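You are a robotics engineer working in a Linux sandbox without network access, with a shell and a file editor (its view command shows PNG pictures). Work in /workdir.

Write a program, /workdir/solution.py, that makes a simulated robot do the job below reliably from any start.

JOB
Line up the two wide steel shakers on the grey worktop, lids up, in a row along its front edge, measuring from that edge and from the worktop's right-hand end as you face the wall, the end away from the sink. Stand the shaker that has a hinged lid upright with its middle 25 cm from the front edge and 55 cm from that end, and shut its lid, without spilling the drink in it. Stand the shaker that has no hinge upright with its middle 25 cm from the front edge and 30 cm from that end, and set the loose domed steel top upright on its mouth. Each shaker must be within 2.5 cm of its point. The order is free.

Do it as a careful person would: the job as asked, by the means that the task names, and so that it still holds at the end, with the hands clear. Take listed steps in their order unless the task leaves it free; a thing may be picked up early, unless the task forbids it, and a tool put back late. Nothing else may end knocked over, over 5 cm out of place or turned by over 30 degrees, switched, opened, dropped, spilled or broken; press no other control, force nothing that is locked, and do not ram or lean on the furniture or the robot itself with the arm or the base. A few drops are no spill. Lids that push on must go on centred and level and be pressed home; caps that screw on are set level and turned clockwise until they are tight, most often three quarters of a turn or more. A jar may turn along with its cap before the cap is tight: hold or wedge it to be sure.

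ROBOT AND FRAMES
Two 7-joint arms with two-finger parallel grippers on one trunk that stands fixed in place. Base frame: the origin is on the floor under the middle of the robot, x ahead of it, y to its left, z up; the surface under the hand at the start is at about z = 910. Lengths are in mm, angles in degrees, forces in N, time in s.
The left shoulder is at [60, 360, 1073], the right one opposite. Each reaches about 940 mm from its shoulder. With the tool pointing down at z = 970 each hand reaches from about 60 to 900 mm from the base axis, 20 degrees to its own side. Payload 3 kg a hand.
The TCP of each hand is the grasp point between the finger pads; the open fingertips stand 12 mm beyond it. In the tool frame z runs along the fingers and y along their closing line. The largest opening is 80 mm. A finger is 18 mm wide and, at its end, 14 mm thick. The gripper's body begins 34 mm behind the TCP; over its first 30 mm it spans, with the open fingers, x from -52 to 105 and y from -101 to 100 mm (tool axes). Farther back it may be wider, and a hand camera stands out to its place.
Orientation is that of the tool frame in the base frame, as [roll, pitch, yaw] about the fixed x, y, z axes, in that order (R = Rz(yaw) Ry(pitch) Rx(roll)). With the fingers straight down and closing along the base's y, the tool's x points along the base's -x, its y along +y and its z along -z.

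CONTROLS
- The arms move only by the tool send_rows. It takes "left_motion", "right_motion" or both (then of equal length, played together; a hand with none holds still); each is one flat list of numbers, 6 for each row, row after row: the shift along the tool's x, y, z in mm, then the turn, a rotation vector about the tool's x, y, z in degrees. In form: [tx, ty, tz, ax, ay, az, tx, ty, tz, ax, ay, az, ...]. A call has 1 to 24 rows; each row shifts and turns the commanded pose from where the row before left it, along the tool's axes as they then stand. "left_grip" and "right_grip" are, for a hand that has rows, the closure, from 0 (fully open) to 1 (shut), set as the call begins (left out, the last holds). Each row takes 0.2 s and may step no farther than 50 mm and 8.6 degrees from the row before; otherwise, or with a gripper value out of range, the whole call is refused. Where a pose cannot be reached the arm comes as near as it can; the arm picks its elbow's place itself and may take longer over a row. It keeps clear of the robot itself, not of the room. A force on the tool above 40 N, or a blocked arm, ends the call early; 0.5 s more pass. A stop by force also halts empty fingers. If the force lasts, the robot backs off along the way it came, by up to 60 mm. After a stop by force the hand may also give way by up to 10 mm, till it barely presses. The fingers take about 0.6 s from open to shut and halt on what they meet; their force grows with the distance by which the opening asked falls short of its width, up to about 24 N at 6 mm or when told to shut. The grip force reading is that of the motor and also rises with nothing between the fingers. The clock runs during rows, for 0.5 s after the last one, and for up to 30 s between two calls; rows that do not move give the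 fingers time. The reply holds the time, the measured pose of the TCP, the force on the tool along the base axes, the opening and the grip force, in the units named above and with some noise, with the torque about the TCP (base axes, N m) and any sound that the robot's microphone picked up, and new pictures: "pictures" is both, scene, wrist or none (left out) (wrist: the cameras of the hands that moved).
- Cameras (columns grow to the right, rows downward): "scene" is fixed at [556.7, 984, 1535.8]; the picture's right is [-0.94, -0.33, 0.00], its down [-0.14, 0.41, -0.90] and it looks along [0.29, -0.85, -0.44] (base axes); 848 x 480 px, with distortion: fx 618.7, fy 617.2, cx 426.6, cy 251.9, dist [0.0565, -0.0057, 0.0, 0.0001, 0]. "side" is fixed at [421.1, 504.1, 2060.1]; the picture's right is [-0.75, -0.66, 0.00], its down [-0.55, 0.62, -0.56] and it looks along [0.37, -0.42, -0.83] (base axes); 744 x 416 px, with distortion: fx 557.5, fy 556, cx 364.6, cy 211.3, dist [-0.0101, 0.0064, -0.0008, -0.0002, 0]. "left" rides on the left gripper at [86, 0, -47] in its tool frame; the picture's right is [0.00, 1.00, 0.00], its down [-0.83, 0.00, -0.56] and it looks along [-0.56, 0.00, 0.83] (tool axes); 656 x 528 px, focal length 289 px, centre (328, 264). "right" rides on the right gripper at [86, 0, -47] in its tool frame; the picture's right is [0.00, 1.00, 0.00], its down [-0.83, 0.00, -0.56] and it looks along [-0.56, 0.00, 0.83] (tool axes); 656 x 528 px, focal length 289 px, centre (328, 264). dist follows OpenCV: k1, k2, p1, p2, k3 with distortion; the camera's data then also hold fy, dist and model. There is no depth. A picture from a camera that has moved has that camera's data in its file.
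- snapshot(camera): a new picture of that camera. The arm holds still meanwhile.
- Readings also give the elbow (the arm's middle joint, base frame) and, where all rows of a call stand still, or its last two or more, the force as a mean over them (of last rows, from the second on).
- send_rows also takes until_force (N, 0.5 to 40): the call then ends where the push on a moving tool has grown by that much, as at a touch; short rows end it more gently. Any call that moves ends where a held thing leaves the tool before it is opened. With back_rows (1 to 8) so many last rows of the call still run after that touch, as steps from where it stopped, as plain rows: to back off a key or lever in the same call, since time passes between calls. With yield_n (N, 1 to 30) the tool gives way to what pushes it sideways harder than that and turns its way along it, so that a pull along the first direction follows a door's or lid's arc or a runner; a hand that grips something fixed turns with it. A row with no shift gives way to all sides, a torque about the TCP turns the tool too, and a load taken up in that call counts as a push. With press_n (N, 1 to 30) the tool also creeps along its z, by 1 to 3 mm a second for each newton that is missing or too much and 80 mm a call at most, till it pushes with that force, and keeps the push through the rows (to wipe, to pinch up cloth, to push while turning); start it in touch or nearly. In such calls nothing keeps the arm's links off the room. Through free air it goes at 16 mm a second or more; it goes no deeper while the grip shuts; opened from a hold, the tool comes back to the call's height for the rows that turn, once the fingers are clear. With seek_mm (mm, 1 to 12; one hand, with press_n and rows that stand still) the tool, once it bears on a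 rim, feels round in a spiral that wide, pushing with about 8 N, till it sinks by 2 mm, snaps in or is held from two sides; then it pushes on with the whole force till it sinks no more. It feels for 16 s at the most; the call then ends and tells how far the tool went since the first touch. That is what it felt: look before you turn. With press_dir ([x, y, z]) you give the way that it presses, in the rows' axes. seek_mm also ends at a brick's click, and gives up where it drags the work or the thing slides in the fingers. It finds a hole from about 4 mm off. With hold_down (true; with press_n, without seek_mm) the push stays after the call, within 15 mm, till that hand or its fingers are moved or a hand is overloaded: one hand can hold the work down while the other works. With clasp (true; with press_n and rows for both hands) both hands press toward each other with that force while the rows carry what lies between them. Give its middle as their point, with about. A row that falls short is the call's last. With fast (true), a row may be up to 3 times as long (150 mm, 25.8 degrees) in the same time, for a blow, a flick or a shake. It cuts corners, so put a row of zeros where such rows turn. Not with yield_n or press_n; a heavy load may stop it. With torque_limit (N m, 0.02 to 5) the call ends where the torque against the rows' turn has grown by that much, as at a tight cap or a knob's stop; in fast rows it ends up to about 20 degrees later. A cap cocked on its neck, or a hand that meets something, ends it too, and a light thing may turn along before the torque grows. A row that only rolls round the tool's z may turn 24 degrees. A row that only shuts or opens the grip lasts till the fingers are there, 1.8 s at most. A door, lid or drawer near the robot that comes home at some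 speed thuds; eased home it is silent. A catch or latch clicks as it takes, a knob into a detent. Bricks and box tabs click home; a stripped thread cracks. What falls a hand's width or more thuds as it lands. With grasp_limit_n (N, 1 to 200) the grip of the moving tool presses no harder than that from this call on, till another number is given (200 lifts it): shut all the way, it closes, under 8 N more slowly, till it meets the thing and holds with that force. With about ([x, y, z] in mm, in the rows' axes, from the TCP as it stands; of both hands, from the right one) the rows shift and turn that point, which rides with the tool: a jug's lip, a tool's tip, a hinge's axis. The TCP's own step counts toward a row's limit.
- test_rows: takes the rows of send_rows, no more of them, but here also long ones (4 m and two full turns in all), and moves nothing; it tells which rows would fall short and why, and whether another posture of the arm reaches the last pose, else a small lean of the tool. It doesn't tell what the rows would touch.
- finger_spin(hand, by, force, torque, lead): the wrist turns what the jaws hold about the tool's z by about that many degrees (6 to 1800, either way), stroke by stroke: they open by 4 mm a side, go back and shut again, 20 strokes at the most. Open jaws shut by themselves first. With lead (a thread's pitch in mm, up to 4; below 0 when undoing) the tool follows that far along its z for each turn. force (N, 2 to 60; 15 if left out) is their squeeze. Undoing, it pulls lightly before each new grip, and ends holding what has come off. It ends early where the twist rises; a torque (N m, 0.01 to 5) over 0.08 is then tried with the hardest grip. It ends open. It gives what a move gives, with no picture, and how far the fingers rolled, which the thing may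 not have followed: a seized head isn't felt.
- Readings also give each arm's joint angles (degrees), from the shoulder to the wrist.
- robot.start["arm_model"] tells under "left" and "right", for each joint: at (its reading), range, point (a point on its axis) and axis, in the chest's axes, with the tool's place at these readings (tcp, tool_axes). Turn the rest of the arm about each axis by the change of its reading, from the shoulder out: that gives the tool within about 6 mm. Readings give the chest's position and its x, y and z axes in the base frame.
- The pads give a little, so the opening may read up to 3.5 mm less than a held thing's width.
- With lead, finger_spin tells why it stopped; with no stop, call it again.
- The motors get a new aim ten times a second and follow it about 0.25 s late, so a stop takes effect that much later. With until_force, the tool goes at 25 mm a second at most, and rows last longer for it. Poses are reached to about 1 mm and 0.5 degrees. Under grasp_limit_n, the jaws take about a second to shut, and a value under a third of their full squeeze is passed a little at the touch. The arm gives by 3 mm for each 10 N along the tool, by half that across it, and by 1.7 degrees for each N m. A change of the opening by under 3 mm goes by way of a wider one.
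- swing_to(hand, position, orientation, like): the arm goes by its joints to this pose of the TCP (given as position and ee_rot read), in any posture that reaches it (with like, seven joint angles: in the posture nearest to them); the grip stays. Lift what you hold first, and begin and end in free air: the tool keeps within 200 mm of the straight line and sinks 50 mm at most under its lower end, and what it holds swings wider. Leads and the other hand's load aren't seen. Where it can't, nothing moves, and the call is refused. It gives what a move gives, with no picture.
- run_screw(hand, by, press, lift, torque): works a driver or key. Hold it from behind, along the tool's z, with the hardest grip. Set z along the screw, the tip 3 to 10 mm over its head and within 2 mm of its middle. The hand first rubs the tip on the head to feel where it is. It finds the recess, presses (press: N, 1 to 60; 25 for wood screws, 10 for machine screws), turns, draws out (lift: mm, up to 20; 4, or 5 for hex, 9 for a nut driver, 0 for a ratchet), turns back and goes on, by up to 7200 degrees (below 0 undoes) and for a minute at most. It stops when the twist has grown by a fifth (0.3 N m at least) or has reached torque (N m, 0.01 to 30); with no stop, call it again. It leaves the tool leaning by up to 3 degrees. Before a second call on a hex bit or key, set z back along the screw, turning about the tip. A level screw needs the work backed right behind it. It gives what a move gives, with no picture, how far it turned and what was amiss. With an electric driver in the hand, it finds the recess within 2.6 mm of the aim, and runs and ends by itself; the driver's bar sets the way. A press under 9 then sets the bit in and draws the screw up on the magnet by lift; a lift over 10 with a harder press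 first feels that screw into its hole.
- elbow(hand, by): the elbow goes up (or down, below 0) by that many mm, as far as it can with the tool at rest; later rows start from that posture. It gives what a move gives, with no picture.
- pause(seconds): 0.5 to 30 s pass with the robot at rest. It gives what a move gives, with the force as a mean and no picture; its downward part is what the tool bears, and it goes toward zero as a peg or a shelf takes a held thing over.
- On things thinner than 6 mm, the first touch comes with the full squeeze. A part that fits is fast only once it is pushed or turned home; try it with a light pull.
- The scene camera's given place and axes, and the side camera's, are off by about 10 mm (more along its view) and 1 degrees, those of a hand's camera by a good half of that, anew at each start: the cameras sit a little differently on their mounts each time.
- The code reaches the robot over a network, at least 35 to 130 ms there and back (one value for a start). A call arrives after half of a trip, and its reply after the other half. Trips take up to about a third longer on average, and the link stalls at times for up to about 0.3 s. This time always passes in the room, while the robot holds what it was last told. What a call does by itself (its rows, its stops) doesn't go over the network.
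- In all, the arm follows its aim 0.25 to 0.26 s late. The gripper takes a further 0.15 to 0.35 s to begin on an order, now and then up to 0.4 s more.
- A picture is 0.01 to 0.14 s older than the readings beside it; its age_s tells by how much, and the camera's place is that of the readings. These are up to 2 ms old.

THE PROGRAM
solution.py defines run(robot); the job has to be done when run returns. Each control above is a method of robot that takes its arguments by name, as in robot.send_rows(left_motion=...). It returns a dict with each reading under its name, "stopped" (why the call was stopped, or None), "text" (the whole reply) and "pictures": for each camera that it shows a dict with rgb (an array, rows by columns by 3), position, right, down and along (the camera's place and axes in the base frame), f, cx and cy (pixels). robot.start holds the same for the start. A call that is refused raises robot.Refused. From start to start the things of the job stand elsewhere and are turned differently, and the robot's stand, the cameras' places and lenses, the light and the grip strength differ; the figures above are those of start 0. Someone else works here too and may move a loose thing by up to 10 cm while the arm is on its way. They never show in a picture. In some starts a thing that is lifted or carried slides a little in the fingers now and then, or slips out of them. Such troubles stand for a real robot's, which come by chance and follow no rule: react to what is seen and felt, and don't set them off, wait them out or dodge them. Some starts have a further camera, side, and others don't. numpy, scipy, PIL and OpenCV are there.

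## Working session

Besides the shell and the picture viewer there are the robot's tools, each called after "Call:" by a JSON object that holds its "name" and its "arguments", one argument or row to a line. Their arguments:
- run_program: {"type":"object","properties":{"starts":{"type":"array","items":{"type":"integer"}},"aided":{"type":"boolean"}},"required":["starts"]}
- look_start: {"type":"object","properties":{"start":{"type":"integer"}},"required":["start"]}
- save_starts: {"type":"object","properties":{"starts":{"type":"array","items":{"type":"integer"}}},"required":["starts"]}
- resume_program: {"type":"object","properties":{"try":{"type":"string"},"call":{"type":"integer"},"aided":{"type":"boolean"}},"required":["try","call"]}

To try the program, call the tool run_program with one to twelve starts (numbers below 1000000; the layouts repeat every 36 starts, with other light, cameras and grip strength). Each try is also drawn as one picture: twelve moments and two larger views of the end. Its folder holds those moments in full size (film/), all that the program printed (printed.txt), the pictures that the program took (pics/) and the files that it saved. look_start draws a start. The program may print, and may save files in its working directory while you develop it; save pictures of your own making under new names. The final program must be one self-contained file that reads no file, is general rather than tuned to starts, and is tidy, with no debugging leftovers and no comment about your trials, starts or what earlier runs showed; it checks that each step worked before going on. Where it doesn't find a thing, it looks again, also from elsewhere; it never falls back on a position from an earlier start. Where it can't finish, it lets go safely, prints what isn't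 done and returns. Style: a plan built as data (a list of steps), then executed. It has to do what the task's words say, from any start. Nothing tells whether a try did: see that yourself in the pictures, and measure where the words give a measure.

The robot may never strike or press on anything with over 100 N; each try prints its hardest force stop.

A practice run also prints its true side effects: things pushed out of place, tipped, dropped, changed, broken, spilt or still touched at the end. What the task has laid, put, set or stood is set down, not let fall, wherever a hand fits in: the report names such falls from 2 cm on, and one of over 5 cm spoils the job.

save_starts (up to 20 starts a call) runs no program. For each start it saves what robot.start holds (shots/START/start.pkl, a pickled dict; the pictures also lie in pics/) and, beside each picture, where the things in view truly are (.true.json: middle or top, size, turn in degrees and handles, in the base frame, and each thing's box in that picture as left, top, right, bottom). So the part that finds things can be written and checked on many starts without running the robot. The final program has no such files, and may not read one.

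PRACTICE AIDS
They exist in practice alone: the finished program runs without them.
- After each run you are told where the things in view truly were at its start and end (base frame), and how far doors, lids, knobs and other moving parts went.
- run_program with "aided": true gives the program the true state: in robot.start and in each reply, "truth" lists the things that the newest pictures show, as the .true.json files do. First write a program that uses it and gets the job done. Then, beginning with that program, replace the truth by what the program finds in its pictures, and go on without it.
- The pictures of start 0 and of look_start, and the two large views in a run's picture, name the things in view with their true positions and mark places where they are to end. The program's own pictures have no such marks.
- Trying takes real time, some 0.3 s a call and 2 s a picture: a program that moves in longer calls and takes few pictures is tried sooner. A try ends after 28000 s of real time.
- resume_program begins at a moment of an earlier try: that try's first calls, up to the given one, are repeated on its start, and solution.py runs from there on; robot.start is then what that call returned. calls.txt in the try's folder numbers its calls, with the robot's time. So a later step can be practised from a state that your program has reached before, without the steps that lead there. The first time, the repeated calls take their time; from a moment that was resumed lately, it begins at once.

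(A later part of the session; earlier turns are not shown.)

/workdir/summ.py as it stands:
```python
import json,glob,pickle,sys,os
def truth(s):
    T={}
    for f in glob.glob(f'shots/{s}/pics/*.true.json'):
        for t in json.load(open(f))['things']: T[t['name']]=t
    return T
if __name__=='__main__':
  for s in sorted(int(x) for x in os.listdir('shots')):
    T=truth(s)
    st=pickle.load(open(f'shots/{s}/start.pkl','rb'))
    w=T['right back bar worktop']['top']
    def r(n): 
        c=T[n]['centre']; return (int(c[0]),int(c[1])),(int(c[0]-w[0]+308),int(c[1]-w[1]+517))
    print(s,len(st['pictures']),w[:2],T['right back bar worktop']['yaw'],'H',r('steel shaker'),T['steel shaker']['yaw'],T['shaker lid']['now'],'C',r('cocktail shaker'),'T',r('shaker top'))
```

Call:
{"name": "run_program", "arguments": {
  "starts": [212,213,214,215,216,217,218,219,220,221,222,223]
}}

```text
start 212: the program ran to its end; ended at 210 s after 88 calls; force stops 0; side effects: none; picture: runs/022_start212/film.png
truly, at the start (base frame, mm): steel shaker middle [898.0, 250.0, 993.0], turned 0.0 degrees; right back bar worktop top [838.0, 67.0, 910.0], turned -90.0 degrees; shaker lid middle [898.0, 321.0, 1122.0], turned to 115.2 degrees (shut 0.0, open 120.0); cocktail shaker middle [748.0, -20.0, 981.0], turned 0.0 degrees; shaker top middle [769.0, -263.0, 956.0], turned 130.0 degrees; dry gin bottle middle [971.0, 384.0, 1564.0], turned -102.0 degrees; brandy bottle middle [975.0, 254.0, 1551.0], turned -87.0 degrees
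truly, at the end (base frame, mm): steel shaker middle [782.0, 101.0, 993.0], turned -4.0 degrees; right back bar worktop top [838.0, 67.0, 910.0], turned -90.0 degrees; shaker lid middle [782.0, 99.0, 1080.0], turned to -0.0 degrees (shut 0.0, open 120.0); cocktail shaker middle [780.0, -153.0, 981.0], turned -2.0 degrees; shaker top middle [781.0, -152.0, 1088.0], turned 130.0 degrees
truly, parts that move: shaker lid turns from 0 (shut) to 120 (open) degrees: 115.2 at the start, -0 to 115.8 on the way, -0 at the end; spray bottle trigger turns from 0 (shut) to 20 (open) degrees: -0 at the start, -0 to -0 on the way, -0 at the end

start 213: the program ran to its end; ended at 243 s after 97 calls; force stops 0; side effects: none; picture: runs/022_start213/film.png
truly, at the start (base frame, mm): steel shaker middle [859.0, 192.0, 993.0], turned -8.0 degrees; right back bar worktop top [838.0, 17.0, 910.0], turned -90.0 degrees; shaker lid middle [869.0, 262.0, 1122.0], turned to 115.2 degrees (shut 0.0, open 120.0); cocktail shaker middle [758.0, -85.0, 981.0], turned -114.0 degrees; shaker top middle [792.0, -343.0, 956.0], turned 98.0 degrees
truly, at the end (base frame, mm): steel shaker middle [782.0, 49.0, 993.0], turned -14.0 degrees; right back bar worktop top [838.0, 17.0, 910.0], turned -90.0 degrees; shaker lid middle [782.0, 48.0, 1080.0], turned to -0.0 degrees (shut 0.0, open 120.0); cocktail shaker middle [780.0, -197.0, 981.0], turned -110.0 degrees; shaker top middle [780.0, -197.0, 1088.0], turned 96.0 degrees
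truly, parts that move: shaker lid turns from 0 (shut) to 120 (open) degrees: 115.2 at the start, -0 to 117.1 on the way, -0 at the end; spray bottle trigger turns from 0 (shut) to 20 (open) degrees: -0 at the start, -0 to -0 on the way, -0 at the end; glasswasher start button slides from 0 (shut) to 2 (open) mm: -0 at the start, -0 to -0 on the way, -0 at the end
set the domed top on the plain shaker: the domed top is no longer under the hand

start 214: the program ran to its end; ended at 216 s after 92 calls; force stops 0; side effects: none; picture: runs/022_start214/film.png
truly, at the start (base frame, mm): steel shaker middle [900.0, 252.0, 993.0], turned -2.0 degrees; right back bar worktop top [838.0, 67.0, 910.0], turned -90.0 degrees; shaker lid middle [903.0, 323.0, 1122.0], turned to 115.2 degrees (shut 0.0, open 120.0); cocktail shaker middle [797.0, -18.0, 981.0], turned -3.0 degrees; shaker top middle [823.0, -267.0, 956.0], turned -120.0 degrees
truly, at the end (base frame, mm): steel shaker middle [781.0, 96.0, 993.0], turned -5.0 degrees; right back bar worktop top [838.0, 67.0, 910.0], turned -90.0 degrees; shaker lid middle [781.0, 94.0, 1080.0], turned to -0.0 degrees (shut 0.0, open 120.0); cocktail shaker middle [777.0, -148.0, 981.0], turned -2.0 degrees; shaker top middle [776.0, -148.0, 1088.0], turned -120.0 degrees
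truly, parts that move: shaker lid turns from 0 (shut) to 120 (open) degrees: 115.2 at the start, -0 to 115.2 on the way, -0 at the end; spray bottle trigger turns from 0 (shut) to 20 (open) degrees: -0 at the start, -0 to -0 on the way, -0 at the end

start 215: the program ran to its end; ended at 257 s after 101 calls; force stops 0; side effects: none; picture: runs/022_start215/film.png
truly, at the start (base frame, mm): steel shaker middle [892.0, 200.0, 993.0], turned 0.0 degrees; right back bar worktop top [838.0, 17.0, 910.0], turned -90.0 degrees; shaker lid middle [892.0, 271.0, 1122.0], turned to 115.2 degrees (shut 0.0, open 120.0); cocktail shaker middle [803.0, -72.0, 981.0], turned 6.0 degrees; shaker top middle [785.0, -309.0, 956.0], turned 166.0 degrees
truly, at the end (base frame, mm): steel shaker middle [780.0, 50.0, 993.0], turned -1.0 degrees; right back bar worktop top [838.0, 17.0, 910.0], turned -90.0 degrees; shaker lid middle [780.0, 48.0, 1080.0], turned to -0.0 degrees (shut 0.0, open 120.0); cocktail shaker middle [781.0, -195.0, 981.0], turned 11.0 degrees; shaker top middle [780.0, -194.0, 1088.0], turned 168.0 degrees
truly, parts that move: shaker lid turns from 0 (shut) to 120 (open) degrees: 115.2 at the start, -0 to 115.7 on the way, -0 at the end; spray bottle trigger turns from 0 (shut) to 20 (open) degrees: -0 at the start, -0 to -0 on the way, -0 at the end
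set the domed top on the plain shaker: the domed top is no longer under the hand

start 216: the program ran to its end; ended at 283 s after 129 calls; force stops 0; side effects: none; picture: runs/022_start216/film.png
truly, at the start (base frame, mm): steel shaker middle [867.0, 150.0, 993.0], turned 0.0 degrees; right back bar worktop top [838.0, -33.0, 910.0], turned -90.0 degrees; shaker lid middle [867.0, 221.0, 1122.0], turned to 115.2 degrees (shut 0.0, open 120.0); cocktail shaker middle [717.0, -120.0, 981.0], turned 0.0 degrees; shaker top middle [763.0, -369.0, 956.0], turned 17.0 degrees
truly, at the end (base frame, mm): steel shaker middle [781.0, -2.0, 993.0], turned -6.0 degrees; right back bar worktop top [838.0, -33.0, 910.0], turned -90.0 degrees; shaker lid middle [781.0, -4.0, 1080.0], turned to -0.0 degrees (shut 0.0, open 120.0); cocktail shaker middle [778.0, -248.0, 981.0], turned -4.0 degrees; shaker top middle [778.0, -247.0, 1088.0], turned 17.0 degrees
truly, parts that move: shaker lid turns from 0 (shut) to 120 (open) degrees: 115.2 at the start, -0 to 115.4 on the way, -0 at the end; spray bottle trigger turns from 0 (shut) to 20 (open) degrees: -0 at the start, -0 to -0 on the way, -0 at the end; glasswasher start button slides from 0 (shut) to 2 (open) mm: -0 at the start, -0 to -0 on the way, -0 at the end
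stand the plain shaker on its point: the plain shaker is no longer under the hand

start 217: the program ran to its end; ended at 204 s after 88 calls; force stops 0; side effects: none; picture: runs/022_start217/film.png
truly, at the start (base frame, mm): steel shaker middle [875.0, 200.0, 993.0], turned 0.0 degrees; right back bar worktop top [838.0, 17.0, 910.0], turned -90.0 degrees; shaker lid middle [875.0, 271.0, 1122.0], turned to 115.2 degrees (shut 0.0, open 120.0); cocktail shaker middle [729.0, -86.0, 981.0], turned -100.0 degrees; shaker top middle [738.0, -345.0, 956.0], turned 103.0 degrees
truly, at the end (base frame, mm): steel shaker middle [777.0, 48.0, 993.0], turned -2.0 degrees; right back bar worktop top [838.0, 17.0, 910.0], turned -90.0 degrees; shaker lid middle [777.0, 47.0, 1080.0], turned to -0.0 degrees (shut 0.0, open 120.0); cocktail shaker middle [777.0, -199.0, 981.0], turned -102.0 degrees; shaker top middle [776.0, -199.0, 1088.0], turned 104.0 degrees
truly, parts that move: shaker lid turns from 0 (shut) to 120 (open) degrees: 115.2 at the start, -0 to 115.6 on the way, -0 at the end; spray bottle trigger turns from 0 (shut) to 20 (open) degrees: -0 at the start, -0 to -0 on the way, -0 at the end

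start 218: the program ran to its end; ended at 247 s after 97 calls; force stops 0; side effects: none; picture: runs/022_start218/film.png
truly, at the start (base frame, mm): steel shaker middle [901.0, 149.0, 993.0], turned -12.0 degrees; right back bar worktop top [888.0, -33.0, 910.0], turned -90.0 degrees; shaker lid middle [915.0, 218.0, 1122.0], turned to 115.2 degrees (shut 0.0, open 120.0); cocktail shaker middle [802.0, -112.0, 981.0], turned 173.0 degrees; shaker top middle [849.0, -397.0, 956.0], turned 92.0 degrees
truly, at the end (base frame, mm): steel shaker middle [831.0, 0.0, 993.0], turned -16.0 degrees; right back bar worktop top [888.0, -33.0, 910.0], turned -90.0 degrees; shaker lid middle [830.0, -1.0, 1080.0], turned to -0.0 degrees (shut 0.0, open 120.0); cocktail shaker middle [830.0, -253.0, 981.0], turned 173.0 degrees; shaker top middle [829.0, -253.0, 1088.0], turned 93.0 degrees
truly, parts that move: shaker lid turns from 0 (shut) to 120 (open) degrees: 115.2 at the start, -0 to 115.7 on the way, -0 at the end; spray bottle trigger turns from 0 (shut) to 20 (open) degrees: -0 at the start, -0 to -0 on the way, -0 at the end
set the domed top on the plain shaker: the domed top is no longer under the hand

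start 219: the program ran to its end; ended at 213 s after 88 calls; force stops 0; side effects: none; picture: runs/022_start219/film.png
truly, at the start (base frame, mm): steel shaker middle [927.0, 250.0, 993.0], turned 0.0 degrees; right back bar worktop top [838.0, 67.0, 910.0], turned -90.0 degrees; shaker lid middle [927.0, 321.0, 1122.0], turned to 115.2 degrees (shut 0.0, open 120.0); cocktail shaker middle [837.0, -25.0, 981.0], turned 159.0 degrees; shaker top middle [855.0, -302.0, 956.0], turned 174.0 degrees
truly, at the end (base frame, mm): steel shaker middle [780.0, 97.0, 993.0], turned -3.0 degrees; right back bar worktop top [838.0, 67.0, 910.0], turned -90.0 degrees; shaker lid middle [780.0, 96.0, 1080.0], turned to -0.0 degrees (shut 0.0, open 120.0); cocktail shaker middle [780.0, -154.0, 981.0], turned 156.0 degrees; shaker top middle [781.0, -154.0, 1088.0], turned 174.0 degrees
truly, parts that move: shaker lid turns from 0 (shut) to 120 (open) degrees: 115.2 at the start, -0 to 115.5 on the way, -0 at the end; spray bottle trigger turns from 0 (shut) to 20 (open) degrees: -0 at the start, -0 to -0 on the way, -0 at the end

start 220: the program ran to its end; ended at 242 s after 97 calls; force stops 0; side effects: none; picture: runs/022_start220/film.png
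truly, at the start (base frame, mm): steel shaker middle [862.0, 200.0, 993.0], turned 0.0 degrees; right back bar worktop top [838.0, 17.0, 910.0], turned -90.0 degrees; shaker lid middle [862.0, 271.0, 1122.0], turned to 115.2 degrees (shut 0.0, open 120.0); cocktail shaker middle [747.0, -74.0, 981.0], turned -88.0 degrees; shaker top middle [746.0, -361.0, 956.0], turned -89.0 degrees
truly, at the end (base frame, mm): steel shaker middle [782.0, 46.0, 993.0], turned -4.0 degrees; right back bar worktop top [838.0, 17.0, 910.0], turned -90.0 degrees; shaker lid middle [782.0, 45.0, 1080.0], turned to -0.0 degrees (shut 0.0, open 120.0); cocktail shaker middle [780.0, -199.0, 981.0], turned -83.0 degrees; shaker top middle [780.0, -198.0, 1088.0], turned -93.0 degrees
truly, parts that move: shaker lid turns from 0 (shut) to 120 (open) degrees: 115.2 at the start, -0 to 115.7 on the way, -0 at the end; spray bottle trigger turns from 0 (shut) to 20 (open) degrees: -0 at the start, -0 to -0 on the way, -0 at the end
set the domed top on the plain shaker: the domed top is no longer under the hand

start 221: the program ran to its end; ended at 244 s after 105 calls; force stops 0; side effects: none; picture: runs/022_start221/film.png
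truly, at the start (base frame, mm): steel shaker middle [880.0, 269.0, 993.0], turned 0.0 degrees; right back bar worktop top [888.0, 67.0, 910.0], turned -90.0 degrees; shaker lid middle [880.0, 340.0, 1122.0], turned to 115.2 degrees (shut 0.0, open 120.0); cocktail shaker middle [808.0, -18.0, 981.0], turned -59.0 degrees; shaker top middle [804.0, -280.0, 956.0], turned 99.0 degrees
truly, at the end (base frame, mm): steel shaker middle [831.0, 101.0, 993.0], turned -3.0 degrees; right back bar worktop top [888.0, 67.0, 910.0], turned -90.0 degrees; shaker lid middle [831.0, 100.0, 1080.0], turned to -0.0 degrees (shut 0.0, open 120.0); cocktail shaker middle [829.0, -147.0, 981.0], turned -53.0 degrees; shaker top middle [829.0, -147.0, 1088.0], turned 99.0 degrees
truly, parts that move: shaker lid turns from 0 (shut) to 120 (open) degrees: 115.2 at the start, -0 to 115.6 on the way, -0 at the end; spray bottle trigger turns from 0 (shut) to 20 (open) degrees: -0 at the start, -0 to -0 on the way, -0 at the end; glasswasher start button slides from 0 (shut) to 2 (open) mm: -0 at the start, -0 to -0 on the way, -0 at the end
stand the plain shaker on its point: the plain shaker is no longer under the hand

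start 222: the program ran to its end; ended at 224 s after 90 calls; force stops 0; side effects: none; picture: runs/022_start222/film.png
truly, at the start (base frame, mm): steel shaker middle [904.0, 143.0, 993.0], turned 1.0 degrees; right back bar worktop top [838.0, -33.0, 910.0], turned -90.0 degrees; shaker lid middle [903.0, 214.0, 1122.0], turned to 115.2 degrees (shut 0.0, open 120.0); cocktail shaker middle [816.0, -135.0, 981.0], turned 124.0 degrees; shaker top middle [816.0, -370.0, 956.0], turned 177.0 degrees
truly, at the end (base frame, mm): steel shaker middle [781.0, -2.0, 993.0], turned -6.0 degrees; right back bar worktop top [838.0, -33.0, 910.0], turned -90.0 degrees; shaker lid middle [781.0, -3.0, 1080.0], turned to -0.0 degrees (shut 0.0, open 120.0); cocktail shaker middle [778.0, -251.0, 981.0], turned 123.0 degrees; shaker top middle [780.0, -251.0, 1088.0], turned 176.0 degrees
truly, parts that move: shaker lid turns from 0 (shut) to 120 (open) degrees: 115.2 at the start, -0 to 116.6 on the way, -0 at the end; spray bottle trigger turns from 0 (shut) to 20 (open) degrees: -0 at the start, -0 to -0 on the way, -0 at the end

start 223: the program ran to its end; ended at 214 s after 88 calls; force stops 0; side effects: none; picture: runs/022_start223/film.png
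truly, at the start (base frame, mm): steel shaker middle [881.0, 181.0, 993.0], turned -1.0 degrees; right back bar worktop top [838.0, 17.0, 910.0], turned -90.0 degrees; shaker lid middle [882.0, 252.0, 1122.0], turned to 115.2 degrees (shut 0.0, open 120.0); cocktail shaker middle [779.0, -88.0, 981.0], turned -140.0 degrees; shaker top middle [786.0, -335.0, 956.0], turned 10.0 degrees
truly, at the end (base frame, mm): steel shaker middle [779.0, 50.0, 993.0], turned -3.0 degrees; right back bar worktop top [838.0, 17.0, 910.0], turned -90.0 degrees; shaker lid middle [779.0, 49.0, 1080.0], turned to -0.0 degrees (shut 0.0, open 120.0); cocktail shaker middle [780.0, -195.0, 981.0], turned -137.0 degrees; shaker top middle [780.0, -194.0, 1088.0], turned 10.0 degrees
truly, parts that move: shaker lid turns from 0 (shut) to 120 (open) degrees: 115.2 at the start, -0 to 115.7 on the way, -0 at the end; spray bottle trigger turns from 0 (shut) to 20 (open) degrees: -0 at the start, -0 to -0 on the way, -0 at the end
```

View /workdir/runs/022_start216/film.png

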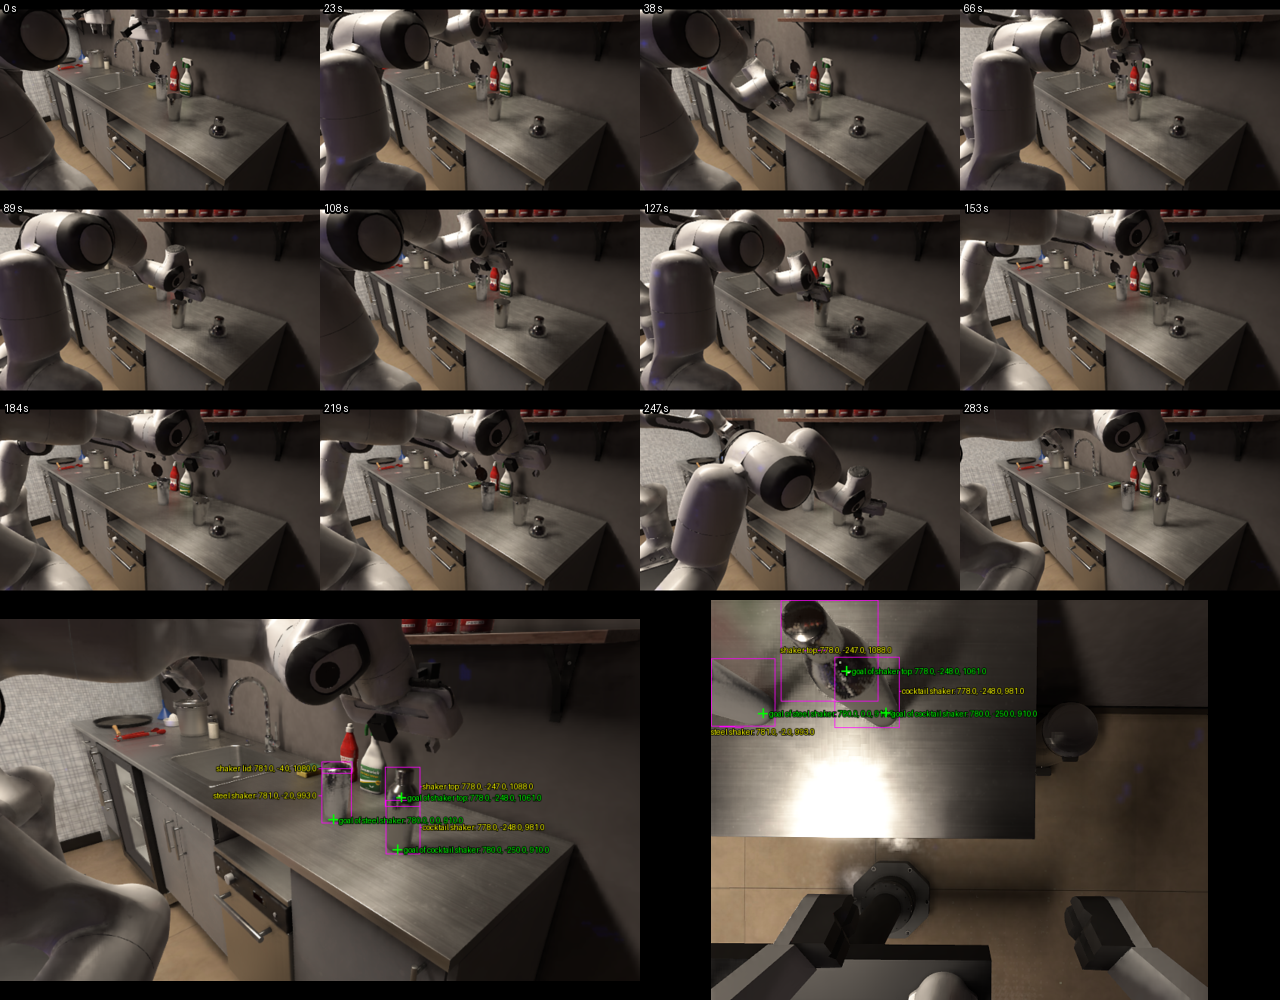

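```bash
cd /workdir; for d in runs/022_start*; do echo "$d $(grep -ciE 'left the tool' $d/calls.txt) $(grep -ciE 'stopped' $d/calls.txt)"; done; sed -n 1,140p runs/022_start216/calls.txt | cut -c1-170
```

```text
runs/022_start212 0 0
runs/022_start213 0 0
runs/022_start214 0 0
runs/022_start215 0 0
runs/022_start216 0 0
runs/022_start217 0 0
runs/022_start218 0 0
runs/022_start219 0 0
runs/022_start220 0 0
runs/022_start221 0 0
runs/022_start222 0 0
runs/022_start223 0 0
1 3.9 s send_rows
2 7.6 s send_rows
3 9.6 s send_rows
4 12.0 s send_rows
5 12.1 s snapshot
6 15.3 s send_rows
7 15.4 s snapshot
8 18.2 s send_rows
9 19.4 s send_rows
10 19.5 s snapshot
11 22.7 s send_rows
12 22.8 s snapshot
13 31.8 s send_rows
14 31.9 s snapshot
15 34.3 s send_rows
16 37.9 s send_rows
17 38.0 s snapshot
18 52.2 s send_rows
19 54.8 s send_rows
20 54.9 s snapshot
21 59.8 s send_rows
22 59.8 s snapshot
23 64.3 s test_rows
24 65.5 s send_rows
25 72.0 s send_rows
26 72.1 s snapshot
27 74.4 s send_rows
28 76.1 s send_rows
29 76.2 s snapshot
30 80.7 s test_rows
31 82.1 s send_rows
32 88.6 s send_rows
33 88.7 s snapshot
34 91.2 s send_rows
35 93.2 s send_rows
36 94.6 s send_rows
37 96.0 s send_rows
38 97.5 s send_rows
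39 98.2 s send_rows
40 100.2 s send_rows
41 102.6 s send_rows
42 104.3 s send_rows
43 104.4 s snapshot
44 107.8 s send_rows
45 107.9 s snapshot
46 111.0 s test_rows
47 112.7 s send_rows
48 119.3 s send_rows
49 119.4 s snapshot
50 121.8 s send_rows
51 124.0 s send_rows
52 125.4 s send_rows
53 126.8 s send_rows
54 131.8 s send_rows
55 133.5 s send_rows
56 135.4 s send_rows
57 137.8 s send_rows
58 139.6 s send_rows
59 139.7 s snapshot
60 142.8 s send_rows
61 142.9 s snapshot
62 145.0 s send_rows
63 147.9 s send_rows
64 148.0 s snapshot
65 153.2 s test_rows
66 154.8 s send_rows
67 157.2 s send_rows
68 157.3 s snapshot
69 159.8 s send_rows
70 160.0 s snapshot
71 162.5 s send_rows
72 162.6 s snapshot
73 164.8 s send_rows
74 166.8 s send_rows
75 168.2 s send_rows
76 169.5 s send_rows
77 173.5 s send_rows
78 174.5 s send_rows
79 176.5 s send_rows
80 178.7 s send_rows
81 180.3 s send_rows
82 180.4 s snapshot
83 183.5 s test_rows
84 185.4 s send_rows
85 187.8 s send_rows
86 187.9 s snapshot
87 190.4 s send_rows
88 190.4 s snapshot
89 193.0 s send_rows
90 193.1 s snapshot
91 195.4 s send_rows
92 197.4 s send_rows
93 198.8 s send_rows
94 200.2 s send_rows
95 204.8 s send_rows
96 206.6 s send_rows
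97 208.6 s send_rows
98 210.8 s send_rows
99 212.4 s send_rows
100 212.5 s snapshot
101 215.2 s send_rows
102 218.9 s send_rows
103 219.0 s snapshot
104 223.7 s send_rows
105 226.4 s send_rows
106 228.3 s send_rows
107 229.9 s send_rows
108 230.0 s snapshot
109 234.0 s send_rows
110 235.3 s test_rows
111 238.2 s send_rows
112 246.8 s send_rows
113 246.8 s snapshot
114 249.5 s send_rows
115 251.7 s send_rows
116 255.7 s send_rows
117 255.8 s snapshot
118 261.6 s send_rows
119 266.2 s send_rows
120 268.2 s send_rows
121 270.0 s send_rows
122 271.7 s send_rows
123 271.7 s snapshot
124 273.2 s send_rows
125 273.2 s snapshot
126 275.6 s send_rows
127 278.9 s send_rows
128 279.0 s snapshot
129 282.9 s send_rows
```

Call:
{"name": "run_program", "arguments": {
  "starts": [224,225,226,227,228,229,230,231,232,233,234,235]
}}

```text
start 224: the program ran to its end; ended at 242 s after 106 calls; force stops 0; side effects: none; picture: runs/023_start224/film.png
truly, at the start (base frame, mm): steel shaker middle [811.0, 200.0, 993.0], turned 0.0 degrees; right back bar worktop top [838.0, 17.0, 910.0], turned -90.0 degrees; shaker lid middle [811.0, 271.0, 1122.0], turned to 115.2 degrees (shut 0.0, open 120.0); cocktail shaker middle [715.0, -88.0, 981.0], turned 92.0 degrees; shaker top middle [762.0, -309.0, 956.0], turned 180.0 degrees
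truly, at the end (base frame, mm): steel shaker middle [782.0, 48.0, 993.0], turned -5.0 degrees; right back bar worktop top [838.0, 17.0, 910.0], turned -90.0 degrees; shaker lid middle [782.0, 46.0, 1080.0], turned to -0.0 degrees (shut 0.0, open 120.0); cocktail shaker middle [779.0, -200.0, 981.0], turned 95.0 degrees; shaker top middle [779.0, -201.0, 1088.0], turned -180.0 degrees
truly, parts that move: shaker lid turns from 0 (shut) to 120 (open) degrees: 115.2 at the start, -0 to 116.4 on the way, -0 at the end; spray bottle trigger turns from 0 (shut) to 20 (open) degrees: -0 at the start, -0 to -0 on the way, -0 at the end

start 225: the program ran to its end; ended at 350 s after 172 calls; force stops 0; side effects: cocktail shaker lid on the floor; cocktail shaker lid was dropped, not set down; picture: runs/023_start225/film.png
truly, at the start (base frame, mm): steel shaker middle [926.0, 200.0, 993.0], turned 0.0 degrees; right back bar worktop top [888.0, 17.0, 910.0], turned -90.0 degrees; shaker lid middle [926.0, 271.0, 1122.0], turned to 115.2 degrees (shut 0.0, open 120.0); cocktail shaker middle [845.0, -76.0, 981.0], turned -118.0 degrees; shaker top middle [876.0, -357.0, 956.0], turned -170.0 degrees
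truly, at the end (base frame, mm): steel shaker middle [832.0, 52.0, 993.0], turned -7.0 degrees; right back bar worktop top [888.0, 17.0, 910.0], turned -90.0 degrees; shaker lid middle [832.0, 51.0, 1080.0], turned to -0.0 degrees (shut 0.0, open 120.0); cocktail shaker middle [831.0, -202.0, 981.0], turned -120.0 degrees; shaker top middle [342.0, -903.0, 34.0], turned -72.0 degrees
truly, parts that move: shaker lid turns from 0 (shut) to 120 (open) degrees: 115.2 at the start, -0 to 116.2 on the way, -0 at the end; spray bottle trigger turns from 0 (shut) to 20 (open) degrees: -0 at the start, -0 to -0 on the way, -0 at the end; glasswasher start button slides from 0 (shut) to 2 (open) mm: -0 at the start, -0 to -0 on the way, -0 at the end
d fell short
have the domed top upright: the right hand fell short
have the domed top upright: the right hand fell short
have the domed top upright: the right hand fell short
have the domed top out of the plain shaker's way: the right hand fell short
have the domed top out of the plain shaker's way: the right hand fell short
have the domed top out of the plain shaker's way: the right hand fell short
have the domed top out of the plain shaker's way: the right hand fell short
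have the domed top out of the plain shaker's way: the right hand fell short
have the domed top out of the plain shaker's way: the right hand fell short
have the domed top out of the plain shaker's way: the right hand fell short
have the domed top out of the plain shaker's way: the right hand fell short
have the domed top out of the plain shaker's way: the right hand fell short
have the domed top out of the plain shaker's way: the right hand fell short
have the domed top out of the plain shaker's way: the right hand fell short
stand the plain shaker on its point: the right hand fell short
stand the plain shaker on its point: the right hand fell short
stand the plain shaker on its point: the right hand fell short
stand the plain shaker on its point: the right hand fell short
stand the plain shaker on its point: the right hand fell short
stand the plain shaker on its point: the right hand fell short
stand the plain shaker on its point: the right hand fell short
stand the plain shaker on its point: the right hand fell short
stand the plain shaker on its point: the right hand fell short
set the domed top on the plain shaker: the right hand fell short
set the domed top on the plain shaker: the right hand fell short
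set the domed top on the plain shaker: the right hand fell short
set the domed top on the plain shaker: the right hand fell short
set the domed top on the plain shaker: the right hand fell short
set the domed top on the plain shaker: the right hand fell short
set the domed top on the plain shaker: the right hand fell short
set the domed top on the plain shaker: the right hand fell short
set the domed top on the plain shaker: the right hand fell short
set the domed top on the plain shaker: the right hand fell short
Not done: have room round the domed top
Not done: have the domed top within reach
Not done: have the domed top upright
Not done: have the domed top out of the plain shaker's way
Not done: stand the plain shaker on its point
Not done: set the domed top on the plain shaker

start 226: the program ran to its end; ended at 218 s after 88 calls; force stops 0; side effects: none; picture: runs/023_start226/film.png
truly, at the start (base frame, mm): steel shaker middle [828.0, 196.0, 993.0], turned 9.0 degrees; right back bar worktop top [838.0, 17.0, 910.0], turned -90.0 degrees; shaker lid middle [817.0, 266.0, 1122.0], turned to 115.2 degrees (shut 0.0, open 120.0); cocktail shaker middle [740.0, -57.0, 981.0], turned -85.0 degrees; shaker top middle [769.0, -316.0, 956.0], turned 136.0 degrees
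truly, at the end (base frame, mm): steel shaker middle [778.0, 48.0, 993.0], turned 8.0 degrees; right back bar worktop top [838.0, 17.0, 910.0], turned -90.0 degrees; shaker lid middle [778.0, 47.0, 1080.0], turned to -0.0 degrees (shut 0.0, open 120.0); cocktail shaker middle [777.0, -198.0, 981.0], turned -83.0 degrees; shaker top middle [776.0, -199.0, 1088.0], turned 136.0 degrees
truly, parts that move: shaker lid turns from 0 (shut) to 120 (open) degrees: 115.2 at the start, -0 to 115.6 on the way, -0 at the end; spray bottle trigger turns from 0 (shut) to 20 (open) degrees: -0 at the start, -0 to -0 on the way, -0 at the end

start 227: the program ran to its end; ended at 222 s after 94 calls; force stops 0; side effects: none; picture: runs/023_start227/film.png
truly, at the start (base frame, mm): steel shaker middle [882.0, 250.0, 993.0], turned 0.0 degrees; right back bar worktop top [838.0, 67.0, 910.0], turned -90.0 degrees; shaker lid middle [882.0, 321.0, 1122.0], turned to 115.2 degrees (shut 0.0, open 120.0); cocktail shaker middle [732.0, -20.0, 981.0], turned 0.0 degrees; shaker top middle [761.0, -269.0, 956.0], turned 6.0 degrees
truly, at the end (base frame, mm): steel shaker middle [783.0, 100.0, 993.0], turned -3.0 degrees; right back bar worktop top [838.0, 67.0, 910.0], turned -90.0 degrees; shaker lid middle [783.0, 98.0, 1080.0], turned to -0.0 degrees (shut 0.0, open 120.0); cocktail shaker middle [779.0, -152.0, 981.0], turned -1.0 degrees; shaker top middle [779.0, -152.0, 1088.0], turned 6.0 degrees
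truly, parts that move: shaker lid turns from 0 (shut) to 120 (open) degrees: 115.2 at the start, -0 to 115.9 on the way, -0 at the end; spray bottle trigger turns from 0 (shut) to 20 (open) degrees: -0 at the start, -0 to -0 on the way, -0 at the end

start 228: the program ran to its end; ended at 220 s after 94 calls; force stops 0; side effects: none; picture: runs/023_start228/film.png
truly, at the start (base frame, mm): steel shaker middle [943.0, 250.0, 993.0], turned 0.0 degrees; right back bar worktop top [888.0, 67.0, 910.0], turned -90.0 degrees; shaker lid middle [943.0, 321.0, 1122.0], turned to 115.2 degrees (shut 0.0, open 120.0); cocktail shaker middle [830.0, -32.0, 981.0], turned -30.0 degrees; shaker top middle [885.0, -310.0, 956.0], turned -41.0 degrees
truly, at the end (base frame, mm): steel shaker middle [830.0, 102.0, 993.0], turned -6.0 degrees; right back bar worktop top [888.0, 67.0, 910.0], turned -90.0 degrees; shaker lid middle [830.0, 100.0, 1080.0], turned to -0.0 degrees (shut 0.0, open 120.0); cocktail shaker middle [832.0, -152.0, 981.0], turned -30.0 degrees; shaker top middle [831.0, -152.0, 1088.0], turned -41.0 degrees
truly, parts that move: shaker lid turns from 0 (shut) to 120 (open) degrees: 115.2 at the start, -0 to 116.4 on the way, -0 at the end; spray bottle trigger turns from 0 (shut) to 20 (open) degrees: -0 at the start, -0 to -0 on the way, -0 at the end

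start 229: the program ran to its end; ended at 242 s after 101 calls; force stops 0; side effects: none; picture: runs/023_start229/film.png
truly, at the start (base frame, mm): steel shaker middle [886.0, 200.0, 993.0], turned 0.0 degrees; right back bar worktop top [838.0, 17.0, 910.0], turned -90.0 degrees; shaker lid middle [886.0, 271.0, 1122.0], turned to 115.2 degrees (shut 0.0, open 120.0); cocktail shaker middle [755.0, -68.0, 981.0], turned 11.0 degrees; shaker top middle [750.0, -317.0, 956.0], turned -89.0 degrees
truly, at the end (base frame, mm): steel shaker middle [779.0, 44.0, 993.0], turned -4.0 degrees; right back bar worktop top [838.0, 17.0, 910.0], turned -90.0 degrees; shaker lid middle [779.0, 42.0, 1080.0], turned to -0.0 degrees (shut 0.0, open 120.0); cocktail shaker middle [782.0, -200.0, 981.0], turned 15.0 degrees; shaker top middle [781.0, -201.0, 1088.0], turned -85.0 degrees
truly, parts that move: shaker lid turns from 0 (shut) to 120 (open) degrees: 115.2 at the start, -0 to 116 on the way, -0 at the end; spray bottle trigger turns from 0 (shut) to 20 (open) degrees: -0 at the start, -0 to -0 on the way, -0 at the end; glasswasher start button slides from 0 (shut) to 2 (open) mm: -0 at the start, -0 to -0 on the way, -0 at the end
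set the domed top on the plain shaker: the domed top is no longer under the hand

start 230: the program ran to its end; ended at 209 s after 88 calls; force stops 0; side effects: none; picture: runs/023_start230/film.png
truly, at the start (base frame, mm): steel shaker middle [902.0, 200.0, 993.0], turned 0.0 degrees; right back bar worktop top [888.0, 17.0, 910.0], turned -90.0 degrees; shaker lid middle [902.0, 271.0, 1122.0], turned to 115.2 degrees (shut 0.0, open 120.0); cocktail shaker middle [820.0, -89.0, 981.0], turned 87.0 degrees; shaker top middle [841.0, -320.0, 956.0], turned -129.0 degrees
truly, at the end (base frame, mm): steel shaker middle [833.0, 48.0, 993.0], turned -2.0 degrees; right back bar worktop top [888.0, 17.0, 910.0], turned -90.0 degrees; shaker lid middle [833.0, 46.0, 1080.0], turned to -0.0 degrees (shut 0.0, open 120.0); cocktail shaker middle [835.0, -206.0, 981.0], turned 83.0 degrees; shaker top middle [834.0, -205.0, 1088.0], turned -129.0 degrees
truly, parts that move: shaker lid turns from 0 (shut) to 120 (open) degrees: 115.2 at the start, -0 to 115.7 on the way, -0 at the end; spray bottle trigger turns from 0 (shut) to 20 (open) degrees: -0 at the start, -0 to -0 on the way, -0 at the end

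start 231: the program ran to its end; ended at 244 s after 106 calls; force stops 0; side effects: none; picture: runs/023_start231/film.png
truly, at the start (base frame, mm): steel shaker middle [936.0, 250.0, 993.0], turned 0.0 degrees; right back bar worktop top [888.0, 67.0, 910.0], turned -90.0 degrees; shaker lid middle [936.0, 321.0, 1122.0], turned to 115.2 degrees (shut 0.0, open 120.0); cocktail shaker middle [844.0, -39.0, 981.0], turned -91.0 degrees; shaker top middle [823.0, -269.0, 956.0], turned 4.0 degrees
truly, at the end (base frame, mm): steel shaker middle [831.0, 102.0, 993.0], turned -8.0 degrees; right back bar worktop top [888.0, 67.0, 910.0], turned -90.0 degrees; shaker lid middle [831.0, 100.0, 1080.0], turned to -0.0 degrees (shut 0.0, open 120.0); cocktail shaker middle [830.0, -152.0, 981.0], turned -94.0 degrees; shaker top middle [830.0, -152.0, 1088.0], turned 5.0 degrees
truly, parts that move: shaker lid turns from 0 (shut) to 120 (open) degrees: 115.2 at the start, -0 to 116.2 on the way, -0 at the end; spray bottle trigger turns from 0 (shut) to 20 (open) degrees: -0 at the start, -0 to -0 on the way, -0 at the end

start 232: the program ran to its end; ended at 213 s after 90 calls; force stops 0; side effects: none; picture: runs/023_start232/film.png
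truly, at the start (base frame, mm): steel shaker middle [936.0, 256.0, 993.0], turned 16.0 degrees; right back bar worktop top [838.0, 67.0, 910.0], turned -90.0 degrees; shaker lid middle [916.0, 324.0, 1122.0], turned to 115.2 degrees (shut 0.0, open 120.0); cocktail shaker middle [770.0, -20.0, 981.0], turned 0.0 degrees; shaker top middle [797.0, -261.0, 956.0], turned -148.0 degrees
truly, at the end (base frame, mm): steel shaker middle [780.0, 99.0, 993.0], turned 13.0 degrees; right back bar worktop top [838.0, 67.0, 910.0], turned -90.0 degrees; shaker lid middle [780.0, 97.0, 1080.0], turned to -0.0 degrees (shut 0.0, open 120.0); cocktail shaker middle [777.0, -151.0, 981.0], turned 1.0 degrees; shaker top middle [779.0, -151.0, 1088.0], turned -151.0 degrees
truly, parts that move: shaker lid turns from 0 (shut) to 120 (open) degrees: 115.2 at the start, -0 to 115.8 on the way, -0 at the end; spray bottle trigger turns from 0 (shut) to 20 (open) degrees: -0 at the start, -0 to -0 on the way, -0 at the end

start 233: the program ran to its end; ended at 233 s after 97 calls; force stops 0; side effects: none; picture: runs/023_start233/film.png
truly, at the start (base frame, mm): steel shaker middle [897.0, 205.0, 993.0], turned -6.0 degrees; right back bar worktop top [838.0, 17.0, 910.0], turned -90.0 degrees; shaker lid middle [904.0, 276.0, 1122.0], turned to 115.2 degrees (shut 0.0, open 120.0); cocktail shaker middle [819.0, -70.0, 981.0], turned -127.0 degrees; shaker top middle [831.0, -319.0, 956.0], turned -97.0 degrees
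truly, at the end (base frame, mm): steel shaker middle [782.0, 51.0, 993.0], turned -12.0 degrees; right back bar worktop top [838.0, 17.0, 910.0], turned -90.0 degrees; shaker lid middle [782.0, 50.0, 1080.0], turned to -0.0 degrees (shut 0.0, open 120.0); cocktail shaker middle [784.0, -201.0, 981.0], turned -152.0 degrees; shaker top middle [785.0, -201.0, 1088.0], turned -96.0 degrees
truly, parts that move: shaker lid turns from 0 (shut) to 120 (open) degrees: 115.2 at the start, -0 to 116 on the way, -0 at the end; spray bottle trigger turns from 0 (shut) to 20 (open) degrees: -0 at the start, -0 to -0 on the way, -0 at the end
stand the plain shaker on its point: the plain shaker is no longer under the hand

start 234: the program ran to its end; ended at 231 s after 97 calls; force stops 0; side effects: none; picture: runs/023_start234/film.png
truly, at the start (base frame, mm): steel shaker middle [883.0, 265.0, 993.0], turned 11.0 degrees; right back bar worktop top [838.0, 67.0, 910.0], turned -90.0 degrees; shaker lid middle [869.0, 335.0, 1122.0], turned to 115.2 degrees (shut 0.0, open 120.0); cocktail shaker middle [736.0, -20.0, 981.0], turned 0.0 degrees; shaker top middle [778.0, -281.0, 956.0], turned 177.0 degrees
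truly, at the end (base frame, mm): steel shaker middle [781.0, 101.0, 993.0], turned 8.0 degrees; right back bar worktop top [838.0, 67.0, 910.0], turned -90.0 degrees; shaker lid middle [781.0, 100.0, 1080.0], turned to -0.0 degrees (shut 0.0, open 120.0); cocktail shaker middle [778.0, -150.0, 981.0], turned -1.0 degrees; shaker top middle [778.0, -150.0, 1088.0], turned 179.0 degrees
truly, parts that move: shaker lid turns from 0 (shut) to 120 (open) degrees: 115.2 at the start, -0 to 115.6 on the way, -0 at the end; spray bottle trigger turns from 0 (shut) to 20 (open) degrees: -0 at the start, -0 to -0 on the way, -0 at the end
set the domed top on the plain shaker: the domed top is no longer under the hand

start 235: the program ran to its end; ended at 210 s after 88 calls; force stops 0; side effects: none; picture: runs/023_start235/film.png
truly, at the start (base frame, mm): steel shaker middle [938.0, 150.0, 993.0], turned 0.0 degrees; right back bar worktop top [888.0, -33.0, 910.0], turned -90.0 degrees; shaker lid middle [938.0, 221.0, 1122.0], turned to 115.2 degrees (shut 0.0, open 120.0); cocktail shaker middle [839.0, -133.0, 981.0], turned -32.0 degrees; shaker top middle [835.0, -382.0, 956.0], turned -174.0 degrees
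truly, at the end (base frame, mm): steel shaker middle [832.0, 0.0, 993.0], turned -3.0 degrees; right back bar worktop top [888.0, -33.0, 910.0], turned -90.0 degrees; shaker lid middle [832.0, -1.0, 1080.0], turned to -0.0 degrees (shut 0.0, open 120.0); cocktail shaker middle [830.0, -254.0, 981.0], turned -35.0 degrees; shaker top middle [831.0, -254.0, 1088.0], turned -174.0 degrees
truly, parts that move: shaker lid turns from 0 (shut) to 120 (open) degrees: 115.2 at the start, -0 to 115.9 on the way, -0 at the end; spray bottle trigger turns from 0 (shut) to 20 (open) degrees: -0 at the start, -0 to -0 on the way, -0 at the end
```

```bash
cd /workdir && uniq -c runs/023_start225/printed.txt; sed -n 72,125p runs/023_start225/calls.txt | tr '\n' ';'; ls runs/023_start225/pics | tr '\n' ' '; ls runs/023_start225/film
```

```text
      1 stand the plain shaker on its point: the plain shaker is no longer under the hand
      1 set the domed top on the plain shaker: the fingers don't hold the domed top
      1 have room round the domed top: the domed top is not where it was
      5 have room round the domed top: the right hand fell short
      6 have the domed top within reach: the right hand fell short
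     11 have the domed top upright: the right hand fell short
     11 have the domed top out of the plain shaker's way: the right hand fell short
      9 stand the plain shaker on its point: the right hand fell short
     10 set the domed top on the plain shaker: the right hand fell short
      1 Not done: have room round the domed top
      1 Not done: have the domed top within reach
      1 Not done: have the domed top upright
      1 Not done: have the domed top out of the plain shaker's way
      1 Not done: stand the plain shaker on its point
      1 Not done: set the domed top on the plain shaker
72 161.9 s snapshot;73 164.5 s send_rows;74 164.6 s snapshot;75 166.8 s send_rows;76 168.8 s send_rows;77 170.0 s send_rows;78 171.4 s send_rows;79 176.5 s send_rows;80 178.1 s send_rows;81 180.1 s send_rows;82 182.3 s send_rows;83 183.8 s send_rows;84 183.9 s snapshot;85 186.6 s send_rows;86 190.2 s send_rows;87 190.3 s snapshot;88 195.0 s send_rows;89 197.6 s send_rows;90 199.7 s send_rows;91 201.3 s send_rows;92 201.4 s snapshot;93 205.2 s send_rows;94 206.1 s test_rows;95 208.8 s send_rows;96 217.4 s send_rows;97 217.5 s snapshot;98 220.1 s send_rows;99 222.1 s send_rows;100 226.7 s send_rows;101 228.9 s send_rows;102 230.4 s send_rows;103 231.6 s send_rows;104 231.7 s snapshot;105 240.5 s send_rows;106 240.6 s snapshot;107 251.9 s send_rows;108 254.5 s send_rows;109 254.6 s snapshot;110 256.6 s send_rows;111 256.7 s snapshot;112 259.0 s send_rows;113 260.2 s send_rows;114 260.3 s snapshot;115 262.7 s send_rows;116 262.8 s snapshot;117 294.9 s send_rows;118 295.9 s send_rows;119 296.8 s send_rows;120 297.6 s send_rows;121 298.4 s send_rows;122 299.3 s send_rows;123 300.3 s send_rows;124 301.1 s send_rows;125 302.0 s send_rows;000_left.json 000_left.png 000_right.json 000_right.png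 000_scene.json 000_scene.png 000_side.json 000_side.png 006_left.json 006_left.png 009_left.json 009_left.png 012_right.json 012_right.png 015_right.json 015_right.png 018_right.json 018_right.png 022_right.json 022_right.png 026_right.json 026_right.png 029_right.json 029_right.png 034_right.json 034_right.png 037_right.json 037_right.png 043_right.json 043_right.png 056_right.json 056_right.png 058_right.json 058_right.png 062_left.json 062_left.png 067_left.json 067_left.png 070_left.json 070_left.png 072_left.json 072_left.png 084_left.json 084_left.png 089_left.json 089_left.png 091_left.json 091_left.png 094_left.json 094_left.png 105_left.json 105_left.png 109_left.json 109_left.png 115_left.json 115_left.png 121_right.json 121_right.png 129_right.json 129_right.png 132_right.json 132_right.png 136_left.json 136_left.png 138_left.json 138_left.png 141_right.json 141_right.png 143_right.json 143_right.png 202_left.json 202_left.png 00_0s.png
01_24s.png
02_57s.png
03_84s.png
04_104s.png
05_124s.png
06_138s.png
07_165s.png
08_198s.png
09_241s.png
10_312s.png
11_350s.png
```

View /workdir/runs/023_start225/film.png

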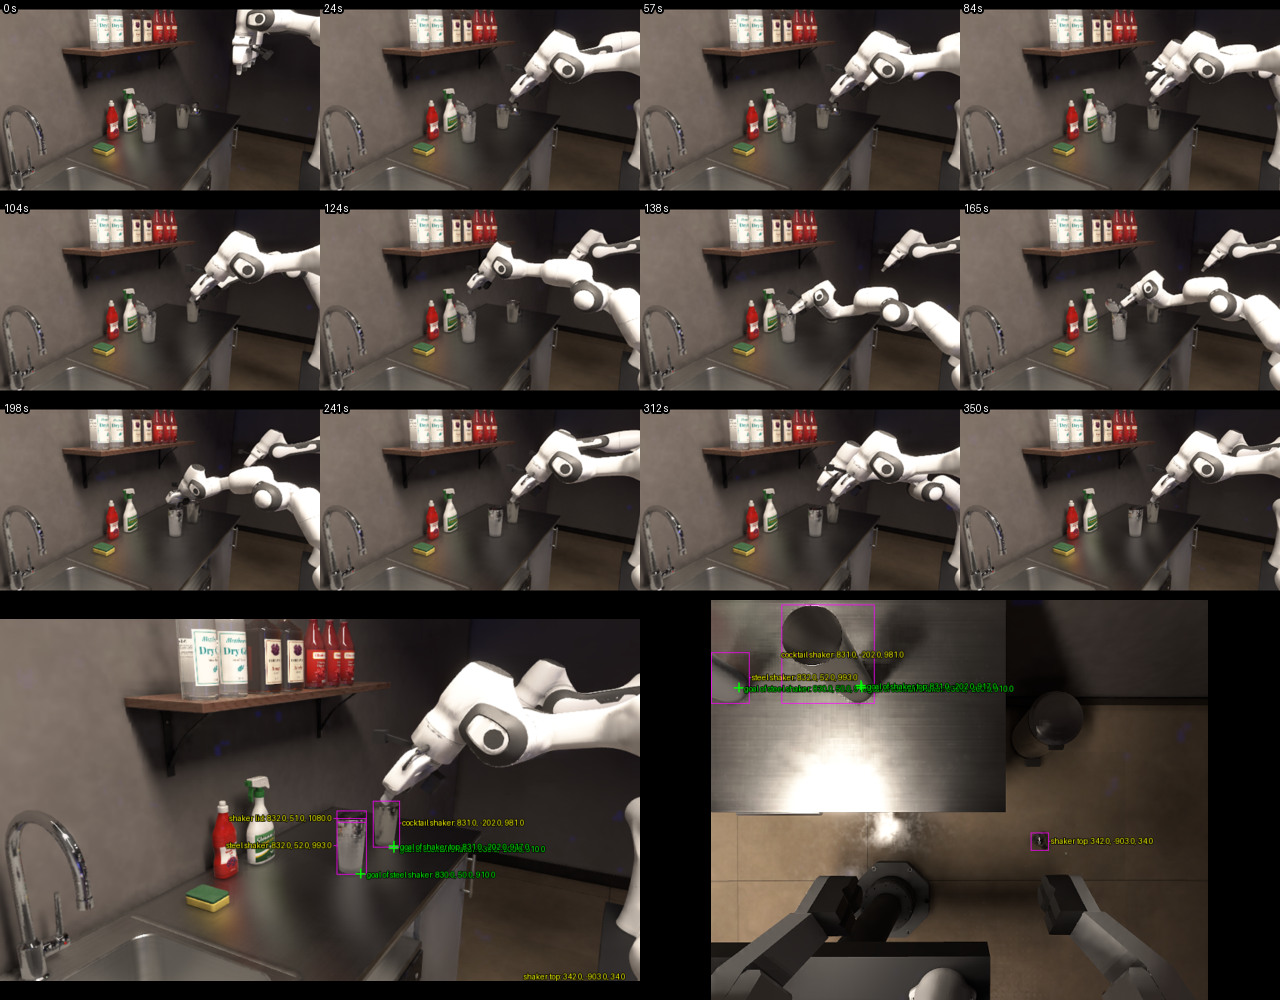

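```bash
cd /workdir && cat vt.py | head -40; cat runs/023_start225/pics/141_right.json | head -c 600; cat t16.py
```

```text
import pickle,glob,json,time,numpy as np,cv2,os
np.set_printoptions(precision=2,suppress=True,linewidth=200)
for f in sorted(glob.glob('/workdir/src/*.py')): exec(compile(open(f).read(),f,'exec'))
from summ import truth
CAM=np.array([[0,1,0],[-.8265,0,-.563],[-.563,0,.8265]])
def mkview(p,opening=80):
    A=np.array([p['right'],p['down'],p['along']]); tool=A.T@CAM; tcp=np.array(p['position'])-tool@[86,0,-47]
    v=View(p); v.hide(posed(finger_shape(opening,1.5)+HAND_SHAPE[:1],tcp,tool)); v.rgb=p['rgb']; return v
def loadpic(f):
    p=json.load(open(f[:-4]+'.json')); p['rgb']=cv2.imread(f)[...,::-1]; return p
def draw(v,partslist,k=1):
    im=(255*(v.rgb[...,::-1]/255.)**.75).astype('u1'); im[v.clear==0]//=2
    im=cv2.resize(im,None,fx=k,fy=k,interpolation=cv2.INTER_CUBIC)
    for parts in partslist:
        P,N=v.outline(parts)
        for u in v.project(P): cv2.circle(im,tuple(int(round(a)) for a in (u+.5)*k-.5),1,(0,255,0),-1)
    return im
NAMES={'cocktail shaker':PLAIN_SHAPE,'steel shaker':HINGED_SHAPE,'shaker top':TOP_SHAPE}
def loadlog(d):
    L=pickle.load(open(d+'/log.pkl','rb'))
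    for e in L:
        e['pic']['rgb']=cv2.imdecode(e['pic']['rgb'],1); e['T']={t['name']:t for t in e.get('truth',[])}
    return L
def view_of(e):
    v=View(e['pic'],e['axes']@e.get('err',np.zeros(3))); v.hide(posed(finger_shape(e['opening'],1.5)+HAND_SHAPE[:1],e['tcp'],e['axes'])); v.rgb=e['pic']['rgb']; return v
def calibrate(L):
    for h in('left','right'):
        E=[]
        for e in L:
            if e['hand']==h and len(E)<3 and e['opening']>75:
                m=View(e['pic']).find(finger_shape(e['opening']),e['tcp'],16,spread(24,1.5),[e['axes']]); E.append(e['axes'].T@(m.place-e['tcp']))
        for e in L:
            if e['hand']==h: e['err']=np.median(E,axis=0)
{"position": [680.8, -380.4, 1356.7], "right": [0.0009, -1.0, -0.0057], "down": [-1.0, -0.0009, 0.0083], "along": [-0.0083, 0.0057, -0.9999], "f": 288.6, "cx": 328.0, "cy": 264.0, "age_s": 0.099}from vt import *
import sys
from multiprocessing import Pool
def one(d):
    L=loadlog(d); out=[]; T={}
    for e in L: T.update(e['T'])
    for e in L[-3:]:
        if e['hand']!='right': continue
        v=view_of(e); c=at_height(T['cocktail shaker']['centre'],910); h=at_height(T['steel shaker']['centre'],910)
        v.hide(posed(PLAIN_SHAPE,c)+posed(TOP_SHAPE,c+132*UP)+posed(HINGED_SHAPE+lid_shape(90,0),h))
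        a=v.find(TOP_SHAPE,c+[0,-80,0],180); b=v.find(TOP_SHAPE,at_height(c+[0,-80,0],LYING_Z),225,stances=LYING,pivots=[UP])
        out.append(f"{d[5:]} {a.quality:.2f} {a.place-c} {b.quality:.2f} {b.place-c}")
    return out
if __name__=='__main__':
    with Pool(2) as p:
        for o in p.map(one,sorted(glob.glob('runs/016_start*'))): print(*o,sep=' | ')
```

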